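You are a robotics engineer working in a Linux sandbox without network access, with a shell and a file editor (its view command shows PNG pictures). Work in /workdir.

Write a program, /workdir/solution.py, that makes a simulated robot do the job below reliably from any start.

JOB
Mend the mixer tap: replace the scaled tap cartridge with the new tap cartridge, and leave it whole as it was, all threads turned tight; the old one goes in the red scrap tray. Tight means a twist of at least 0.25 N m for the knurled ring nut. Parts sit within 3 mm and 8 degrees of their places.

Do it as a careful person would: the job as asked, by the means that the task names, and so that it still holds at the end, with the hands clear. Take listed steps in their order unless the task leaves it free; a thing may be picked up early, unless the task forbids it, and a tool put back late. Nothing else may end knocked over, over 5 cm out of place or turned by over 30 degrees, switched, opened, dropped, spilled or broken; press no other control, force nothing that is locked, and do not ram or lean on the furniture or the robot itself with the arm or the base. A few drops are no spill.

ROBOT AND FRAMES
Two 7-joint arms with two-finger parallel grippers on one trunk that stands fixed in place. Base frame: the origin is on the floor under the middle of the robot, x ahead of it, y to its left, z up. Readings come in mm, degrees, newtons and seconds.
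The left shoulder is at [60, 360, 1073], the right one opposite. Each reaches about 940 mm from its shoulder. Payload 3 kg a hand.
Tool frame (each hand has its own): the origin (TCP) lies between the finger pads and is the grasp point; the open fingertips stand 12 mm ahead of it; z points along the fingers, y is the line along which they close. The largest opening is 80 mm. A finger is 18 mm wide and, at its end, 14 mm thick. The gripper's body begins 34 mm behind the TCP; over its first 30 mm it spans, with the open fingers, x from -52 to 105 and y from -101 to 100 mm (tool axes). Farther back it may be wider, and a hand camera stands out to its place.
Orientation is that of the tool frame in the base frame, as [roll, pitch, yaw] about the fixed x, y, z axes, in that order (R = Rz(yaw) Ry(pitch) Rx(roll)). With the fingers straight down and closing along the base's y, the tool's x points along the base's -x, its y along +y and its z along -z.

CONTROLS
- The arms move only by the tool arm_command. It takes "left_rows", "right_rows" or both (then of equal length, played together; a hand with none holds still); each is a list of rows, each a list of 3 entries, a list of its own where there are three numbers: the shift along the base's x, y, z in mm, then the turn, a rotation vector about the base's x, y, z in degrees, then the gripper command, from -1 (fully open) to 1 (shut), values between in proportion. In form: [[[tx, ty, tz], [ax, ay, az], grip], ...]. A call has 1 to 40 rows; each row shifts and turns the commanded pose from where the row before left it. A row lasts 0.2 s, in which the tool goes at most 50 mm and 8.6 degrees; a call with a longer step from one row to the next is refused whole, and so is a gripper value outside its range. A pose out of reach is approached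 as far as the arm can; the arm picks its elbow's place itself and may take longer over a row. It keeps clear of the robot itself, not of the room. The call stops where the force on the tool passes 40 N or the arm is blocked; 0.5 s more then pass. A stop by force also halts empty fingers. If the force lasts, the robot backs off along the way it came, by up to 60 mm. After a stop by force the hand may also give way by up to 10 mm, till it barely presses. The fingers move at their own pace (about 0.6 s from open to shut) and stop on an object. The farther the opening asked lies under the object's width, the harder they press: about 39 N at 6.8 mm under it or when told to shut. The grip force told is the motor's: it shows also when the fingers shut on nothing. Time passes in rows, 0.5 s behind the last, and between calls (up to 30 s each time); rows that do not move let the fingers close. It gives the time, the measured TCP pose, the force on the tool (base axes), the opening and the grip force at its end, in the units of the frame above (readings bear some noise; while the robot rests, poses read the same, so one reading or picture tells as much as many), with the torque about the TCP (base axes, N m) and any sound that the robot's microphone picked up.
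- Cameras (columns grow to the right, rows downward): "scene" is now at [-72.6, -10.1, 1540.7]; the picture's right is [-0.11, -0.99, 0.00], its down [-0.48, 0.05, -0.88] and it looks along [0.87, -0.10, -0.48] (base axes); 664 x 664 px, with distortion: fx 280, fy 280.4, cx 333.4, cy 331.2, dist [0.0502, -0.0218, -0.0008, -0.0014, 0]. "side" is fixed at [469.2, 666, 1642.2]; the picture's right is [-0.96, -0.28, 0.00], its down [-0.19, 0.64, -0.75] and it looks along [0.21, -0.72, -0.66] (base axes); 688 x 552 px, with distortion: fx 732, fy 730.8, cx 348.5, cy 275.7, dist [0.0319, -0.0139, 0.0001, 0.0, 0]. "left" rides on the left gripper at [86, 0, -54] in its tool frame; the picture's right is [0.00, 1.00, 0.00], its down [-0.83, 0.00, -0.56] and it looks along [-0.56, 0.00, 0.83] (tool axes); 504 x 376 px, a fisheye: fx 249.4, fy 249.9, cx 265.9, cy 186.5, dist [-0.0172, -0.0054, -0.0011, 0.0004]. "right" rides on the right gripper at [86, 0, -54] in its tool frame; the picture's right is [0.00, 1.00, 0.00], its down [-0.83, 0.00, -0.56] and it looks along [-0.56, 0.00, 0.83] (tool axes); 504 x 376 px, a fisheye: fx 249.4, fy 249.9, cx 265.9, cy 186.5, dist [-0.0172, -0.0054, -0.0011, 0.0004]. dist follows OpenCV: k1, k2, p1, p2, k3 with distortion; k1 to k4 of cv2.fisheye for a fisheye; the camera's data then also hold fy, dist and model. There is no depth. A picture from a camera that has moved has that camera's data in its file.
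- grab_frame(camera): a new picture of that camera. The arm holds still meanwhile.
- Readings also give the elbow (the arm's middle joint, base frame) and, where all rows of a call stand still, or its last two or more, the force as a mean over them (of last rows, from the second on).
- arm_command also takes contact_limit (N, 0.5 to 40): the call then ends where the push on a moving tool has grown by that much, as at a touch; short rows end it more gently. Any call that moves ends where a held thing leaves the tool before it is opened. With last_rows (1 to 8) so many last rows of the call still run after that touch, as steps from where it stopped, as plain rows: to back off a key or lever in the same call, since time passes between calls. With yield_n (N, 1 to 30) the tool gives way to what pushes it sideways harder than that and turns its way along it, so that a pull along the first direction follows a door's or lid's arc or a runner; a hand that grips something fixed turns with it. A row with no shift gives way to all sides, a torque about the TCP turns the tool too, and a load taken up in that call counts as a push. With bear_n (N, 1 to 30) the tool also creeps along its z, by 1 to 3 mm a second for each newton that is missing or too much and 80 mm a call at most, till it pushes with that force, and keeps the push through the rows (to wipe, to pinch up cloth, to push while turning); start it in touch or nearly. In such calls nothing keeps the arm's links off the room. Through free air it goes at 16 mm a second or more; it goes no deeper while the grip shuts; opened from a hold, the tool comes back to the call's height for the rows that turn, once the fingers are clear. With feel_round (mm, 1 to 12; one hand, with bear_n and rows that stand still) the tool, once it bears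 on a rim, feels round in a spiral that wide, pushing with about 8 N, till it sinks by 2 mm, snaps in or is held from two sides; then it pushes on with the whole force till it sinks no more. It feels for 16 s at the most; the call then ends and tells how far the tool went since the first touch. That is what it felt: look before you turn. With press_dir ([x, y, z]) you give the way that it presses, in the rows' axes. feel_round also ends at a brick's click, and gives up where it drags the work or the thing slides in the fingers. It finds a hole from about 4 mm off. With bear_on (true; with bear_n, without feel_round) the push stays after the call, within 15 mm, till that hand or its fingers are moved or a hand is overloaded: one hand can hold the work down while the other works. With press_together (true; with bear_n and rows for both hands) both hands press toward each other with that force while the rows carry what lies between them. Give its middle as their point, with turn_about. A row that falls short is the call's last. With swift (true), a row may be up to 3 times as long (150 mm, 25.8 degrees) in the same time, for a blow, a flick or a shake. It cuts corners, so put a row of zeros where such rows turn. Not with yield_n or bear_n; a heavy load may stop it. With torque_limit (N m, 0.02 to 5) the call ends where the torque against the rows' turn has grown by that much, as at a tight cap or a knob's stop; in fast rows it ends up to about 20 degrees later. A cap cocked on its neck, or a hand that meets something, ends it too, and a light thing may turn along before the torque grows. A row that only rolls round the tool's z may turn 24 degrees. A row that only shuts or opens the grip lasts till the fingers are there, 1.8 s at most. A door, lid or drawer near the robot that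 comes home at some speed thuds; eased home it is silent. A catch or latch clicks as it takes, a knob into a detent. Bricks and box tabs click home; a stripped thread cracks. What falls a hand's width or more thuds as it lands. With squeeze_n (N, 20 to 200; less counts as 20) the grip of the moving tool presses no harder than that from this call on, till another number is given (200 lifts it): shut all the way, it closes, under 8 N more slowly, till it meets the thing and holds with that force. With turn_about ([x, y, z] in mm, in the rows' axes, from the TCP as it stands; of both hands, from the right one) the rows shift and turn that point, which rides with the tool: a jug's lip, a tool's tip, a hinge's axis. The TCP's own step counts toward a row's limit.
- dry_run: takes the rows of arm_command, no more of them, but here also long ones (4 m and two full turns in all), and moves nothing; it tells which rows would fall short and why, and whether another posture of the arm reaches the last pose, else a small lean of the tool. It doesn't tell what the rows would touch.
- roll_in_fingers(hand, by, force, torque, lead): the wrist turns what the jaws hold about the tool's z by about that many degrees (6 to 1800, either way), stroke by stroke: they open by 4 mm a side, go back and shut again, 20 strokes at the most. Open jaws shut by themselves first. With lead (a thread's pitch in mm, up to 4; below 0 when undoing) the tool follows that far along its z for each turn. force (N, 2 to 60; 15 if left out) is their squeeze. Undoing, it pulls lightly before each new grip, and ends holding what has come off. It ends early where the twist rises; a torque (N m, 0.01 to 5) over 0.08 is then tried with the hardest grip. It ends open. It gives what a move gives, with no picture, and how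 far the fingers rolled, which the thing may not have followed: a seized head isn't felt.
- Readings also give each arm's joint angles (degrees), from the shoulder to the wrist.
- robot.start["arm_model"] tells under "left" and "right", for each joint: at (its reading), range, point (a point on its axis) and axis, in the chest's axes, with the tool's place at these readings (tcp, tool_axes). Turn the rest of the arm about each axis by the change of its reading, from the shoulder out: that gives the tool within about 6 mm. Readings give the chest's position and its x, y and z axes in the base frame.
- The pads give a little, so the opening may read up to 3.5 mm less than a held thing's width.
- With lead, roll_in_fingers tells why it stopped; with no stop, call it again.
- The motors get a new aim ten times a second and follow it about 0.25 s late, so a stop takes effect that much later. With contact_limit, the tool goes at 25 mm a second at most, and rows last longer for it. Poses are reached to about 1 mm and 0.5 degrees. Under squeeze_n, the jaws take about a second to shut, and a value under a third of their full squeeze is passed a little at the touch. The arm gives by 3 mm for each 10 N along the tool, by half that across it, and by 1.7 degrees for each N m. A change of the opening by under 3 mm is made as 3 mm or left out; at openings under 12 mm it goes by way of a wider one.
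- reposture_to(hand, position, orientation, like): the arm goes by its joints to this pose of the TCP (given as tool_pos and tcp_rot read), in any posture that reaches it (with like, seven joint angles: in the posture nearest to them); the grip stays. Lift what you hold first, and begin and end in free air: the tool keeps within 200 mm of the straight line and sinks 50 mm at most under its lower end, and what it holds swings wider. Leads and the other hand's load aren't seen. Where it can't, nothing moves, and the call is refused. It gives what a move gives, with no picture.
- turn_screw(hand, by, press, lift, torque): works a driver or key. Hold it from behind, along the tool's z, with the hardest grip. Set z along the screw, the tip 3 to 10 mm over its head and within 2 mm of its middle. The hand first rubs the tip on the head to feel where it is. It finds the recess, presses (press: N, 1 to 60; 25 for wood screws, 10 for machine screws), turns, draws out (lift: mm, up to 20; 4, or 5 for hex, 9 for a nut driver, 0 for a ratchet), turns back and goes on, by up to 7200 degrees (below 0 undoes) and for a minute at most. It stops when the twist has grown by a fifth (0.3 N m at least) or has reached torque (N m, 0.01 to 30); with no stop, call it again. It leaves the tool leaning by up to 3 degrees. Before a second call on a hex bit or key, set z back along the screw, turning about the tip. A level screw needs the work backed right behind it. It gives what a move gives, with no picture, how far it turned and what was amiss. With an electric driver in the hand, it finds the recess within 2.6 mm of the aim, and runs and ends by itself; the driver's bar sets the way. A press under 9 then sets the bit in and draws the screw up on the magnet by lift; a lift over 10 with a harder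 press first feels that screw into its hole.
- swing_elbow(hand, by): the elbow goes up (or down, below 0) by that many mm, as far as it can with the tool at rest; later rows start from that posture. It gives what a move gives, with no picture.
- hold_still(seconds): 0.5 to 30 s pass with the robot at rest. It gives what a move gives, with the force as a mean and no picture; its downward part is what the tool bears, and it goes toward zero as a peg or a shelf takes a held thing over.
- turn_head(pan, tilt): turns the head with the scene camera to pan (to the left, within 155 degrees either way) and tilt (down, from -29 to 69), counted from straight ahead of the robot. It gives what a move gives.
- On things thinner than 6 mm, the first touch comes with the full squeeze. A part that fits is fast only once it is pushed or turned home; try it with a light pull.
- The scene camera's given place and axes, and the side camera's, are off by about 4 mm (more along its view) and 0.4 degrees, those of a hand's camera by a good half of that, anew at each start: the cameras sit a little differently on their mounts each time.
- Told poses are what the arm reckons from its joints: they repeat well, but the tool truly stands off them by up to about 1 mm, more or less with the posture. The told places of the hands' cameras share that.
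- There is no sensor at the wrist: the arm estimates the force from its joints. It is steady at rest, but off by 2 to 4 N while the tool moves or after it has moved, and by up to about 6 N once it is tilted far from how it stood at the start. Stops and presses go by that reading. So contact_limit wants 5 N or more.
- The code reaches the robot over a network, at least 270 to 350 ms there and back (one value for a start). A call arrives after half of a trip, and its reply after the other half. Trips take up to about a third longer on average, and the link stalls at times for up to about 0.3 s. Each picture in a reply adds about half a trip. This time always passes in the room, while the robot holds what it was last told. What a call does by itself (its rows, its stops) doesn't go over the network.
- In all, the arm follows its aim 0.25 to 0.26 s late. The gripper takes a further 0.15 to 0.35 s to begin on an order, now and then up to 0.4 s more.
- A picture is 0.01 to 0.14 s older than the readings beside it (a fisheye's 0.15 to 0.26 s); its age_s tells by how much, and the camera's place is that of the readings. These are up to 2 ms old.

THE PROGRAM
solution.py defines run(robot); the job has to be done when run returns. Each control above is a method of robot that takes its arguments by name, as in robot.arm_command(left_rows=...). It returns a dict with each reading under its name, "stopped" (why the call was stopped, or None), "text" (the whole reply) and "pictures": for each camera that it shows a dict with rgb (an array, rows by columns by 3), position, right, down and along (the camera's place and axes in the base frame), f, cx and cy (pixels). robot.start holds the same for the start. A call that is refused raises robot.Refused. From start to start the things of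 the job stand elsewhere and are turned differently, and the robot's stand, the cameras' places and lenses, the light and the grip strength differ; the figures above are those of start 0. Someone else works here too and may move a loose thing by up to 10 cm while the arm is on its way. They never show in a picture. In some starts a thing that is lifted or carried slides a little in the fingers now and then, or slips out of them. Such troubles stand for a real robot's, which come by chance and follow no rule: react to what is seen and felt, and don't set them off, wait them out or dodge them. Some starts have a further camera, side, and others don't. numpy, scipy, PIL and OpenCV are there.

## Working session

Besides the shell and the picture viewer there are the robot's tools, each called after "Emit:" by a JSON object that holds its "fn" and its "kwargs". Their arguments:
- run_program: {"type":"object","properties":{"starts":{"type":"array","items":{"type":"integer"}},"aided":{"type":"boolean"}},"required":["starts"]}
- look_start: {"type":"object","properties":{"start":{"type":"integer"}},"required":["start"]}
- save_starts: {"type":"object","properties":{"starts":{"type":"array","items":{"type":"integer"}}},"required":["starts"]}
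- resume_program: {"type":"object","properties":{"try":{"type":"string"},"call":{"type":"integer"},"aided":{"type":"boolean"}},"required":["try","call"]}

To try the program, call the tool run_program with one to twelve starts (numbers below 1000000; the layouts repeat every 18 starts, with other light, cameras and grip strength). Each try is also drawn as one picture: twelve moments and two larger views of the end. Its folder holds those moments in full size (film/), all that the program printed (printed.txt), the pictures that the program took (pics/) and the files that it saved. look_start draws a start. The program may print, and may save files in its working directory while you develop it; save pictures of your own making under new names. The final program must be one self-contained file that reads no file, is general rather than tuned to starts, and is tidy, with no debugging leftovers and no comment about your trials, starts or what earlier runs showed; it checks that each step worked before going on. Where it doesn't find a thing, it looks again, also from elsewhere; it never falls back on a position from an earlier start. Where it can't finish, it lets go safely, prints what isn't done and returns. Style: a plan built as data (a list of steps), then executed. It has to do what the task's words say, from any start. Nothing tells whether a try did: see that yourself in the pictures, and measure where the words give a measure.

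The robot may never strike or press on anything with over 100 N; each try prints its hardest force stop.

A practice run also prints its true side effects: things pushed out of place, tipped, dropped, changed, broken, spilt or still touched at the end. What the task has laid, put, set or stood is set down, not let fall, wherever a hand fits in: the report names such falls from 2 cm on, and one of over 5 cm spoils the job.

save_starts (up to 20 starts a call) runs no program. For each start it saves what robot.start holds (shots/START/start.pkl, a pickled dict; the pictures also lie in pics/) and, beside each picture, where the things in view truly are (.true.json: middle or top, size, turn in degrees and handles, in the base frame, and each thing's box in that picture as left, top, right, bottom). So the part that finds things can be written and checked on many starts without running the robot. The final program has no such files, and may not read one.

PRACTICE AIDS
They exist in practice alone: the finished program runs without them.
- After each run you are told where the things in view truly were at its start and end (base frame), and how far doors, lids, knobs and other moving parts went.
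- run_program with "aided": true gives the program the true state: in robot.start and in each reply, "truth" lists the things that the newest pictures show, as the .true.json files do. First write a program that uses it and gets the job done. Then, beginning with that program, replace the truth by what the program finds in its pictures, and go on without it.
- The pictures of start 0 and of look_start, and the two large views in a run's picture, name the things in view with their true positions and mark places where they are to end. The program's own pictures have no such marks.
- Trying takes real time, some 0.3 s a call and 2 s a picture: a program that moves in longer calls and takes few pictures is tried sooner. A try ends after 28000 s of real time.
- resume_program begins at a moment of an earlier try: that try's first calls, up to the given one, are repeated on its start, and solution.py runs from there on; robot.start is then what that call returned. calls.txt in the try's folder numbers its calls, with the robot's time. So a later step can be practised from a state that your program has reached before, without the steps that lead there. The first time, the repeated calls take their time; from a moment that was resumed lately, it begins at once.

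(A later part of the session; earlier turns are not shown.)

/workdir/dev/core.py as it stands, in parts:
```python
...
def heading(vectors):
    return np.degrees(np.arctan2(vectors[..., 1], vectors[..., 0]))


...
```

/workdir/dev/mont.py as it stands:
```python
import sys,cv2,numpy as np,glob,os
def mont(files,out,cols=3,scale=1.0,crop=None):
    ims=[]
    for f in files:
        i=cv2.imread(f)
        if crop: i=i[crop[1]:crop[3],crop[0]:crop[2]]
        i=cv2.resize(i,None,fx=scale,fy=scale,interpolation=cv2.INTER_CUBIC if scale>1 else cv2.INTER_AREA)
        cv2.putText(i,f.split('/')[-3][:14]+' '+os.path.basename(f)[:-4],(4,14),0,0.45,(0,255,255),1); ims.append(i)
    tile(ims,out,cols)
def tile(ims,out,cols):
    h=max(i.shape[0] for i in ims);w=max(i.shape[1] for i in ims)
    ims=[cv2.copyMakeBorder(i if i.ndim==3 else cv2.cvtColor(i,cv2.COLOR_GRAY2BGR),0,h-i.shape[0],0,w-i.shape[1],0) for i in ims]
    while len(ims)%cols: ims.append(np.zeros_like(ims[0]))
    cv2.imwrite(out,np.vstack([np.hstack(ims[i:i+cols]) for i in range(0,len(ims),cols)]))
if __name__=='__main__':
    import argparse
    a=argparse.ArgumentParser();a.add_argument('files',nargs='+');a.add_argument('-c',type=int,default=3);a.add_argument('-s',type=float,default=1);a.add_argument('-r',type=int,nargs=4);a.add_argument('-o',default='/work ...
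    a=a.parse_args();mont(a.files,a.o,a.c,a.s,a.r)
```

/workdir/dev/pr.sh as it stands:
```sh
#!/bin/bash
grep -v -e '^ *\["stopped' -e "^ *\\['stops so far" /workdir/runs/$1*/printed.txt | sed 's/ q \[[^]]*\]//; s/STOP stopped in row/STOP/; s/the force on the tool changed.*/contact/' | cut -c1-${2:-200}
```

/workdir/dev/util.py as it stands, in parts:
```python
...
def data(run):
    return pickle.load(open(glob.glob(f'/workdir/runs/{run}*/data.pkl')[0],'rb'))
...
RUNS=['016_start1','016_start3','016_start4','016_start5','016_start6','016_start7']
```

View /workdir/m.png

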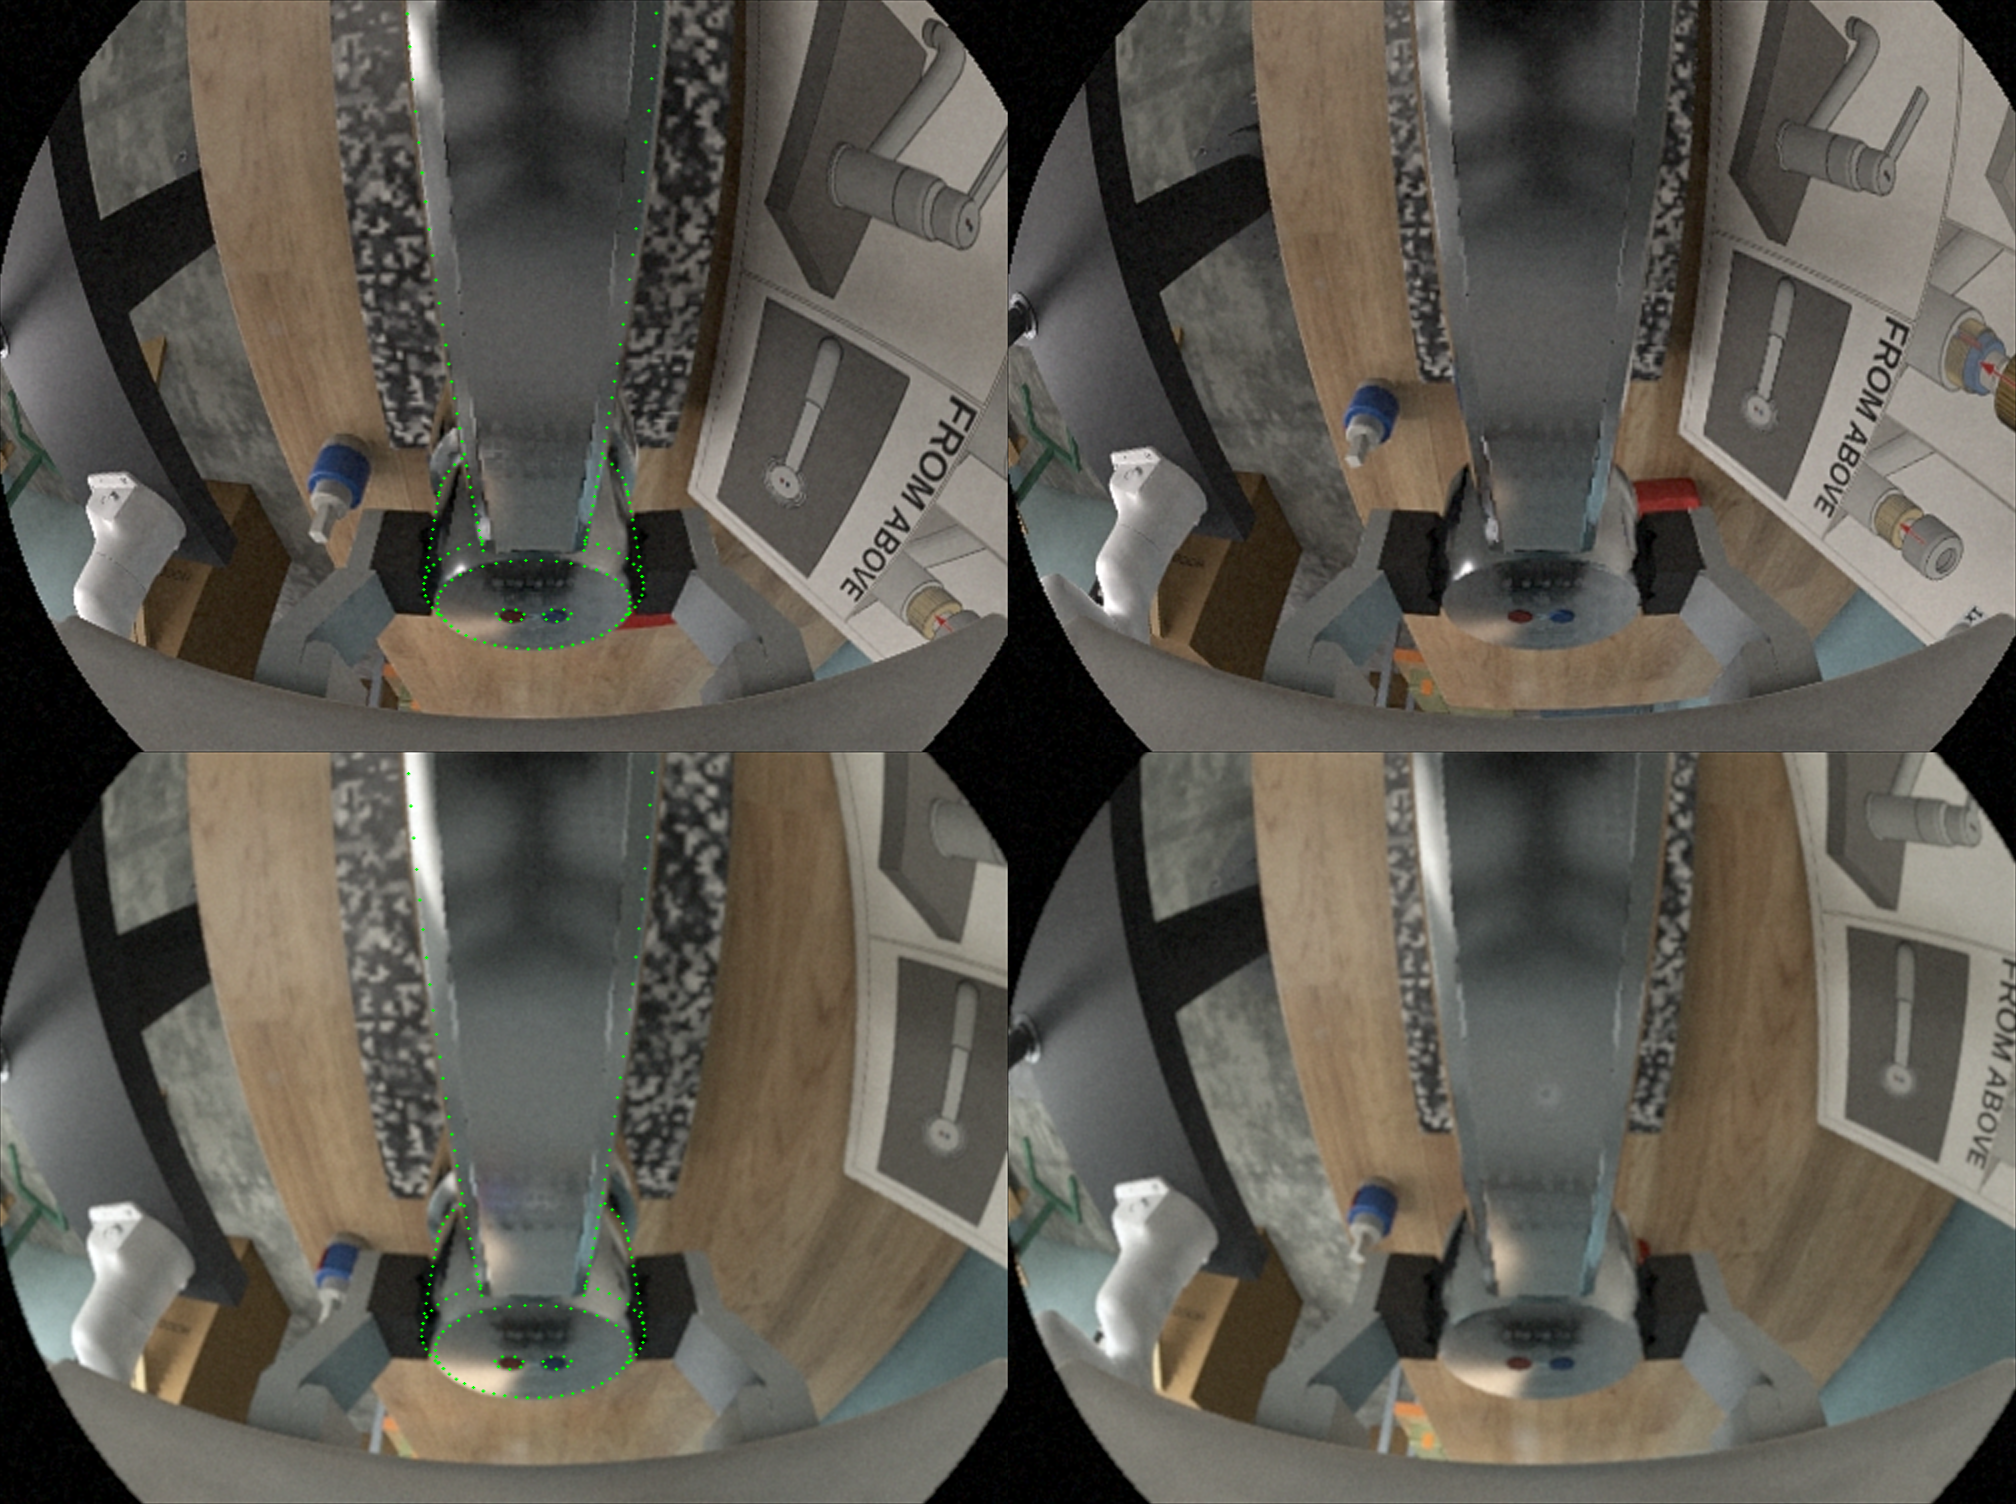

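```bash
cd /workdir/dev; for f in e6.py e7.py e8.py e9.py; do echo "### $f"; cut -c1-210 $f | head -48; done | head -130; ls ../runs; for r in ../runs/0*/; do echo $r $(grep -c "left the tool" $r/printed.txt); done
```

```text
### e6.py
def run(robot):
    L,R=setup(robot)
    T=np.array([648,150.])
    at=lambda z,c=T:[c[0],c[1],z]
    try:
        park(L,[680,480],933,0)
        L.go(at(1110),down(0)); L.pic()
        L.go(at(1056),down(0),grip=g_of(40),step=15)
        L.jaws(0);L.pic()
        L.by([0,0,30],step=2);L.go(at(1110));look(L,'scaled')
        park(L,[614,-97],964,0,45)
        L.go([522,143,1130],down(26)); L.go([522,143,1020],down(26)); L.pic()
        L.go([522,143,960.5],down(26),step=15); L.jaws(0); look(L,'new')
        L.go([522,143,1110],down(26))
        chk(L.go(at(1110),down(-90),step=25))
        chk(L.go(at(1110),down(-180)))
        L.go(at(1090),down(-180)); look(L,'new'); L.pic('side')
    except Drop: print('drop')
### e7.py
def run(robot):
    L,R=setup(robot)
    T=np.array([648,150.])
    at=lambda z,c=T:[c[0],c[1],z]
    try:
        L.go(at(1110),down(-90),grip=g_of(45))
        L.go([512,162,1110],down(25)); L.go([512,162,1020],down(25)); L.pic()
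        L.go([512,162,960.5],down(25),step=15); L.jaws(0); look(L,'new')
        chk(L.go([512,162,1110],down(25),step=20))
        chk(L.go(at(1110),down(-90),step=25))
        chk(L.go(at(1110),down(-180)))
        L.go(at(1090),down(-180)); fine(L,at(1090),down(-180)); look(L,'new'); L.pic('side')
    except Drop: print('drop')
### e8.py
def run(robot):
    L,R=setup(robot)
    T=np.array([648,150.])
    at=lambda z,c=T:[c[0],c[1],z]
    print(L.get('opening')); look(L,'new')
    if L.get('opening')<10: return
    for dx,dy,da in [(3,0,0),(0,2,0),(1.2,0,0),(0,0,12),(0,0,6),(0,0,3),(0,0,0)]:
        print('=====',dx,dy,da)
        c=T+[dx,dy]
        L.go(at(1092,c),down(-180+da))
        L.go(at(1062,c),down(-180+da),step=2,contact_limit=8)
        look(L,'new')
        if L.get('opening')<10: return
        if (dx,dy,da)!=(0,0,0): L.go(at(1092,L.p),step=5)
    L.rows([[Z,Z,1]]*10,'bear',bear_n=25)
    look(L,'new')
### e9.py
def run(robot):
    L,R=setup(robot)
    T=np.array([648,150.])
    at=lambda z,c=T:[c[0],c[1],z]
    try:
        L.jaws(60); L.go(at(1130),down(-180)); L.go(at(1130),down(-90));look(L,'new')
        P=[680,481]
        L.go([*P,1130],down(0)); L.go([*P,990],down(0)); L.pic(); L.go([*P,926],down(0),step=15); L.jaws(0); L.pic()
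        chk(L.go([*P,1110],down(0),step=25)); chk(L.go(at(1110),down(0),step=25)); chk(L.go(at(1110),down(90))); look(L,'nut')
    except Drop: print('drop')
003_start0
004_start0
005_start0
006_start0
007_start10
008_start10
009_start10
010_start10
011_start10
012_start10
013_start10
014_start10
015_start10
016_start1
016_start3
016_start4
016_start5
016_start6
016_start7
../runs/003_start0/ 0
../runs/004_start0/ 0
../runs/005_start0/ 0
../runs/006_start0/ 2
../runs/007_start10/ 2
../runs/008_start10/ 2
../runs/009_start10/ 0
../runs/010_start10/ 0
../runs/011_start10/ 0
../runs/012_start10/ 0
../runs/013_start10/ 0
../runs/014_start10/ 0
../runs/015_start10/ 0
../runs/016_start1/ 2
../runs/016_start3/ 1
../runs/016_start4/ 2
../runs/016_start5/ 2
../runs/016_start6/ 2
../runs/016_start7/ 2
```

```bash
cd /workdir/dev; for f in e10.py e11.py; do echo "### $f"; cut -c1-210 $f | head -40; done; ./pr.sh 012 190 | tail -42; ./pr.sh 013 190 | tail -30
```

```text
### e10.py
def run(robot):
    L,R=setup(robot)
    T=np.array([648,150.])
    at=lambda z,c=T:[c[0],c[1],z]
    L.jaws(60); L.go(at(1130),down(-180)); L.go(at(1130),down(-90))
    fetch(L,'knurled ring nut',17,90,60,T,90)
    for dx,dy in [(3,0),(0,2),(-1.5,0),(0,0)]:
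        print('=====',dx,dy)
        c=T+[dx,dy]
        L.go(at(1075,c),down(90))
        L.go(at(1040,c),down(90),step=2,contact_limit=8)
        look(L,'nut')
        if (dx,dy)!=(0,0): L.go(at(1075,L.p),step=5)
    for i in range(9):
        L.jaws(0)
        o=L.rows([[[0,0,-1.5*20/360],[0,0,-20],1]]*9,'screw',torque_limit=0.6)
        look(L,'nut')
        if o['stopped']: break
        L.jaws(58)
        L.rows([[Z,[0,0,22.5],L.grip]]*8,'ret')
        L.go(at(1045),down(90))
### e11.py
def run(robot):
    L,R=setup(robot)
    T=np.array([648,150.])
    at=lambda z,c=T:[c[0],c[1],z]
    L.jaws(58); L.go(at(1044.5),down(0)); L.jaws(0)
    for i in range(6): L.rows([[Z,[0,0,1],1]],'undo')
    L.rows([[Z,[0,0,5],1]]*12,'undo'); look(L,'nut')
    L.rows([[Z,[0,0,-5],1]]*4,'tight')
    for i in range(14): L.rows([[Z,[0,0,-2.5],1]]*2,'tight')
    look(L,'nut')
    L.rows([[Z,[0,0,5],1]]*16,'undo'); look(L,'nut')
    L.jaws(58); L.go(at(1044.5),down(0))
    o=L.note(robot.roll_in_fingers(hand='left',by=360,force=25,torque=0.5,lead=1.5),'roll'); look(L,'nut')
    o=L.note(robot.roll_in_fingers(hand='left',by=90,force=25,torque=0.5,lead=1.5),'roll'); look(L,'nut')
    o=L.note(robot.roll_in_fingers(hand='left',by=90,force=25,torque=0.8,lead=1.5),'roll'); look(L,'nut')
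jaws t 302.8 left [648.0, 149.7, 1043.9] [179.9, 0.1, 89.9] F [-1.5, -0.3, -1.0] T [-0.12, -0.01, 0.04] open 58.5 0.0  
ret t 305.3 left [647.6, 149.7, 1043.8] [179.9, 0.0, -89.8] F [-0.2, 0.2, 0.8] T [-0.04, -0.08, -0.1] open 58.5 0.0  
go t 306.4 left [648.4, 149.7, 1044.7] [-180.0, 0.0, -90.2] F [0.1, -0.3, 0.6] T [0.06, -0.05, -0.13] open 58.5 0.1  
jaws t 308.4 left [648.3, 149.8, 1044.6] [-180.0, 0.0, -90.3] F [-2.9, -0.5, 0.7] T [0.05, -0.14, -0.14] open 46.4 38.1  
screw t 311.1 left [648.3, 149.0, 1043.8] [179.9, 0.0, 89.3] F [-1.3, -2.1, 0.4] T [-0.08, 0.18, -0.07] open 46.4 37.7  
   TRUE knurled ring nut [648.0, 150.0, 1036.0] -148.0 0 [1026.0, 1047.0]
jaws t 312.8 left [649.2, 150.1, 1043.8] [179.9, 0.0, 89.8] F [0.0, 0.5, 0.3] T [-0.22, 0.04, -0.09] open 58.5 0.2  
ret t 315.2 left [648.4, 149.6, 1044.4] [-179.8, 0.2, -89.8] F [0.6, -0.6, -0.6] T [-0.21, 0.23, -0.1] open 58.5 0.1  
go t 316.3 left [649.0, 150.3, 1045.3] [179.7, 0.1, -90.3] F [0.0, 0.0, -0.4] T [-0.23, 0.06, -0.02] open 58.5 0.1  
jaws t 318.3 left [648.5, 150.2, 1045.2] [179.6, 0.1, -90.7] F [0.2, -0.6, -0.8] T [-0.23, 0.08, -0.01] open 46.6 37.9  
screw t 320.9 left [648.3, 148.7, 1044.2] [179.6, -0.1, 89.2] F [1.3, -2.9, 1.8] T [-0.31, 0.11, -0.21] open 46.6 37.6  
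   TRUE knurled ring nut [648.0, 150.0, 1036.0] 32.0 0 [1025.0, 1046.0]
jaws t 324.3 left [648.3, 148.7, 1044.3] [179.7, -0.1, 88.7] F [-0.8, 0.9, 0.9] T [-0.37, 0.01, -0.18] open 57.6 0.0  
ret t 326.7 left [648.4, 150.3, 1043.9] [179.8, -0.2, -90.0] F [0.0, 0.5, 0.6] T [-0.28, -0.04, -0.03] open 57.6 0.0  
go t 327.7 left [647.6, 150.1, 1045.1] [179.8, -0.2, -90.5] F [0.2, 0.1, 0.5] T [-0.18, -0.06, -0.14] open 57.6 0.0  
jaws t 329.8 left [648.4, 149.9, 1044.9] [179.8, 0.1, -90.5] F [-0.9, -0.6, -0.1] T [-0.15, -0.67, -0.01] open 46.6 38.2  
screw t 332.4 left [648.1, 148.8, 1044.4] [179.7, 0.0, 88.9] F [1.8, -4.1, -0.5] T [-0.06, -0.49, -0.2] open 46.6 37.9  
   TRUE knurled ring nut [648.0, 150.0, 1035.0] -149.0 0 [1024.0, 1046.0]
jaws t 335.1 left [648.1, 148.8, 1044.4] [179.9, 0.1, 88.5] F [-2.1, 0.7, -0.8] T [-0.13, -0.26, -0.2] open 57.6 0.1  
ret t 337.5 left [647.6, 150.0, 1044.0] [-179.9, 0.2, -90.2] F [1.0, -1.0, -0.5] T [-0.03, 0.1, -0.13] open 57.6 0.2  
go t 338.6 left [648.6, 150.4, 1045.2] [179.9, 0.1, -90.4] F [0.2, -1.0, 0.0] T [0.01, 0.0, -0.14] open 57.6 0.0  
jaws t 340.5 left [648.2, 150.4, 1044.9] [179.8, 0.1, -90.4] F [-2.4, -0.5, 2.3] T [0.05, 0.26, -0.19] open 46.6 37.7  
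screw t 343.2 left [648.2, 150.0, 1043.9] [179.7, 0.1, 89.9] F [1.4, -0.4, 0.6] T [-0.37, -0.26, 0.09] open 46.6 37.2  
   TRUE knurled ring nut [648.0, 150.0, 1034.0] 35.0 0 [1023.0, 1045.0]
jaws t 345.1 left [648.2, 150.1, 1043.8] [179.8, 0.0, 89.7] F [-0.2, 0.7, 0.7] T [-0.32, 0.03, -0.2] open 57.4 0.1  
ret t 347.5 left [647.7, 150.9, 1044.0] [-179.9, -0.1, -90.1] F [0.6, 0.7, 0.2] T [-0.38, 0.02, -0.42] open 57.4 0.1  
go t 348.7 left [648.0, 149.7, 1044.8] [179.8, 0.1, -90.2] F [-0.3, 1.2, -0.3] T [-0.37, -0.18, -0.29] open 57.4 0.0  
jaws t 350.6 left [648.1, 149.7, 1044.9] [179.6, 0.0, -90.2] F [0.0, 1.0, -0.4] T [-0.4, -0.64, -0.12] open 46.4 37.7  
screw t 351.9 left [648.4, 149.1, 1045.1] [179.9, 0.0, -100.7] F [-1.7, 1.6, 1.9] T [-0.24, -0.39, -0.38] open 46.4 37.8 STOP 2 (left hand): the torque grew by the amount asked; the commande
   TRUE knurled ring nut [648.0, 150.0, 1034.0] 26.0 0 [1023.0, 1045.0]
```

```bash
cd /workdir/dev; python - <<'E'
from util import *
np.set_printoptions(precision=0,suppress=True,linewidth=170)
for run in RUNS[2:4]:
    d=data(run); print(run,d['start']['left_joint angles'])
    for e in d['log'][:14]:
        print('%-28s'%e['tag'],e['p'],round(float(heading(-e['R'][:,0]))),np.array(e['q']))
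E
grep -h "joint angles" -r ../runs/014*/calls.txt | head -3; head -c 1500 ../runs/016_start4/calls.txt; ls ../runs/016_start4; grep -h " q \[" ../runs/01[45]*/printed.txt | cut -c1-220 | head -30
```

```text
016_start4 [16.3, -16.9, 7.2, 95.4, 2.1, 101.4, 23.6]
over                         [ 498.   50. 1200.] 0 [ 19.  -5.  15. 105.   1.  80.  34.]
tap                          [ 648.   50. 1125.] 60 [21. 20.  8. 84. -3. 77. 90.]
tap                          [ 648.   50. 1124.] -1 [15. 20. 15. 84. -5. 76. 30.]
tap                          [ 647.   49. 1126.] -90 [  7.  21.  25.  84.  -9.  77. -57.]
stage tap lever              [ 648.   50. 1125.] -89 [  7.  21.  25.  84.  -9.  77. -56.]
seated tap lever             [ 648.   50. 1076.] -90 [  7.  22.  25.  90. -10.  70. -56.]
held tap lever               [ 648.   50. 1135.] -90 [  8.  21.  25.  83.  -9.  78. -57.]
search                       [ 608.  170. 1130.] 0 [  5.   4.  14. 105.  -1.  71.  20.]
part tap lever               [ 601.  253. 1070.] 20 [  1.   1.  10. 117.  -0.  62.  31.]
part tap lever               [ 601.  253. 1070.] -71 [  1.   1.  10. 118.  -0.  62. -59.]
stage tap dome               [ 648.   50. 1125.] 0 [14. 20. 17. 84. -6. 76. 32.]
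seated tap dome              [ 648.   50. 1044.] 0 [14. 22. 17. 93. -7. 65. 32.]
held tap dome                [ 648.   50. 1115.] 0 [14. 20. 17. 85. -6. 75. 31.]
search                       [ 608.  169. 1130.] 0 [  8.   4.  12. 105.  -1.  71.  20.]
016_start5 [9.6, 1.4, 6.4, 86.8, -0.2, 91.8, 16.0]
over                         [ 498.   50. 1200.] 0 [ 18.  -5.  16. 105.   1.  80.  34.]
tap                          [ 648.   49. 1125.] 60 [20. 20.  9. 84. -3. 77. 90.]
tap                          [ 648.   50. 1125.] -1 [15. 20. 16. 84. -5. 77. 30.]
tap                          [ 647.   51. 1124.] -90 [  7.  21.  26.  84. -10.  76. -56.]
stage tap lever              [ 648.   50. 1126.] -89 [  7.  22.  26.  84. -10.  77. -56.]
seated tap lever             [ 648.   50. 1076.] -90 [  6.  22.  26.  90. -10.  70. -56.]
held tap lever               [ 648.   50. 1135.] -90 [  7.  21.  26.  83. -10.  78. -57.]
search                       [ 608.  170. 1130.] 0 [ 10.   3.   9. 106.  -0.  71.  19.]
stage tap dome               [ 649.   50. 1125.] 0 [18. 20. 13. 84. -5. 77. 31.]
seated tap dome              [ 648.   50. 1044.] 0 [17. 22. 12. 93. -5. 66. 31.]
held tap dome                [ 648.   50. 1115.] 0 [17. 20. 12. 85. -4. 75. 30.]
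search                       [ 608.  171. 1130.] 0 [  8.   4.  12. 106.  -1.  71.  20.]
stage knurled ring nut       [ 648.   50. 1125.] 0 [16. 20. 15. 84. -5. 76. 31.]
seated knurled ring nut      [ 648.   50. 1045.] 0 [15. 22. 15. 93. -6. 66. 31.]
1 1.6 s arm_command
2 3.2 s arm_command
3 3.5 s grab_frame
4 5.1 s arm_command
5 7.6 s arm_command
6 7.9 s grab_frame
7 9.7 s arm_command
8 10.0 s grab_frame
9 12.0 s arm_command
10 12.3 s grab_frame
11 13.6 s arm_command
12 15.0 s arm_command
13 15.3 s grab_frame
14 16.7 s arm_command
15 18.2 s arm_command
16 20.9 s arm_command
17 21.3 s grab_frame
18 24.2 s arm_command
19 25.7 s arm_command
20 26.0 s grab_frame
21 29.4 s arm_command
22 30.8 s arm_command
23 32.3 s arm_command
24 33.7 s arm_command
25 34.8 s arm_command
26 35.8 s arm_command
27 36.8 s arm_command
28 38.3 s arm_command
29 38.6 s grab_frame
30 40.2 s arm_command
31 41.7 s arm_command
32 42.0 s grab_frame
33 44.0 s arm_command
34 44.4 s grab_frame
35 47.2 s arm_command
36 49.2 s arm_command
37 50.5 s arm_command
38 50.8 s grab_frame
39 52.6 s arm_command
40 54.1 s arm_command
41 56.0 s arm_command
42 56.4 s grab_frame
43 58.5 s arm_command
44 60.0 s arm_command
45 60.3 s grab_frame
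46 64.1 s arm_command
47 66.7 s arm_command
48 68.2 s arm_command
49 70.6 s arm_command
50 71.7 s arm_command
51 72.7 s arm_command
52 73.7 s arm_command
53 75.9 s arm_command
54 76.3 s grab_frame
55 76.8 s grab_frame
56 77.2 s grab_frame
57 77.8 s grab_frame
58 79.6 s arm_command
59 81.0 s arm_command
60 81.4 s grab_frame
61 83.2 s arm_command
62 84.6 s arm_command
63 86.8 s arm_command
64 87.1 s grab_frame
65 88.8 s arm_command
66 91.0 s arm_command
67 93.0 s arm_command
68 95.6 s arm_command
69 97.0 s arm_command
70 100.8 s arm_cocalls.txt
data.pkl
film
film.png
pics
printed.txt
solution.py
```

```bash
cd /workdir; cat runs/*/printed.txt | grep -E "^ +\[" | sed -E 's/-?[0-9]+(\.[0-9]+)?/N/g' | sort | uniq -c | sort -rn | cut -c1-520 | head -30; cat runs/*/printed.txt | grep -o "STOP.*" | sed -E 's/-?[0-9]+(\.[0-9]+)?/N/g' | sort | uniq -c | sort -rn | cut -c1-300 | head
```

```text
     86       ['left hand out of reach, approached as far as the arm can: row N (row N: joint N at its end (N is at the shoulder); short by N mm and N degrees)']
     65       ['stops so far: N, the hardest at N N']
     42       ['left hand out of reach, approached as far as the arm can: row N (row N: joint N, N at its end (N is at the shoulder); short by N mm and N degrees)']
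     15       ['heard: pop']
     14       ['heard: thud']
      8       ['fingers rolled: N', 'strokes: N']
      8       ["right joints allow a turn about the tool's z of: [N, N]"]
      5       ['right hand out of reach, approached as far as the arm can: row N (row N: the arm is stretched; short by N mm and N degrees)', "right joints allow a turn about the tool's z of: [N, N]"]
      5       ["stopped in row N (left hand): the force on the tool changed by as much as was asked; the commanded pose now lies on the row's line, as far along as the tool got"]
      3       ['stops so far: N, the hardest at N N', "stopped in row N (left hand): the force on the tool changed by as much as was asked; the commanded pose now lies on the row's line, as far along as the tool got"]
      3       ['left hand out of reach, approached as far as the arm can: row N (row N: the arm would meet the other arm; short by N mm and N degrees)']
      1       ['stops so far: N, the hardest at N N', 'stopped in row N (left hand): the held thing left the tool; the commanded pose is now the measured one']
      1       ['stops so far: N, the hardest at N N', 'stopped in row N (left hand): the force on the tool passed its limit at N N (the readings are from after the stop); the commanded pose is now the measured one']
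      1       ['stopped in row N (left hand): the held thing left the tool; the commanded pose is now the measured one']
      1       ['heard: thud, thud, thud']
      1       ['heard: thud, thud']
      1       ['heard: thud', 'stopped in row N (left hand): the held thing left the tool; the commanded pose is now the measured one']
      1       ['heard: pop', 'stops so far: N, the hardest at N N']
      1       ['fingers rolled: N', 'strokes: N', 'stopped: the twist at the wrist rose to the torque asked for']
      1       ["left joints allow a turn about the tool's z of: [N, N]"]
     14 STOP stopped in row N (left hand): the held thing left the tool; the commanded pose is now the measured one
     11 STOP stopped in row N (left hand): the force on the tool changed by as much as was asked; the commanded pose now l
      8 STOP stopped in row N (left hand): the force on the tool changed by as much as was asked; the commanded pose now lies on the row's line, as far along as the tool got
      5 STOP stopped in row N (left hand): the force on the tool passed its limit at N N (the readings are from after the 
      4 STOP stopped in row N (left hand): the force on the tool changed by as much as was asked; the commanded pose now li
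      1 STOP the twist at the wrist rose to the torque asked for
      1 STOP stopped in row N (left hand): the torque grew by the amount asked; the commanded pose is now the measured one
      1 STOP stopped in row N (left hand): the force on the tool passed its limit at N N (the readings are from after the stop); the commanded pose is now the measured one
      1 STOP stopped in row N (left hand): the force on the tool passed its limit at N N (the readings are from after the
```

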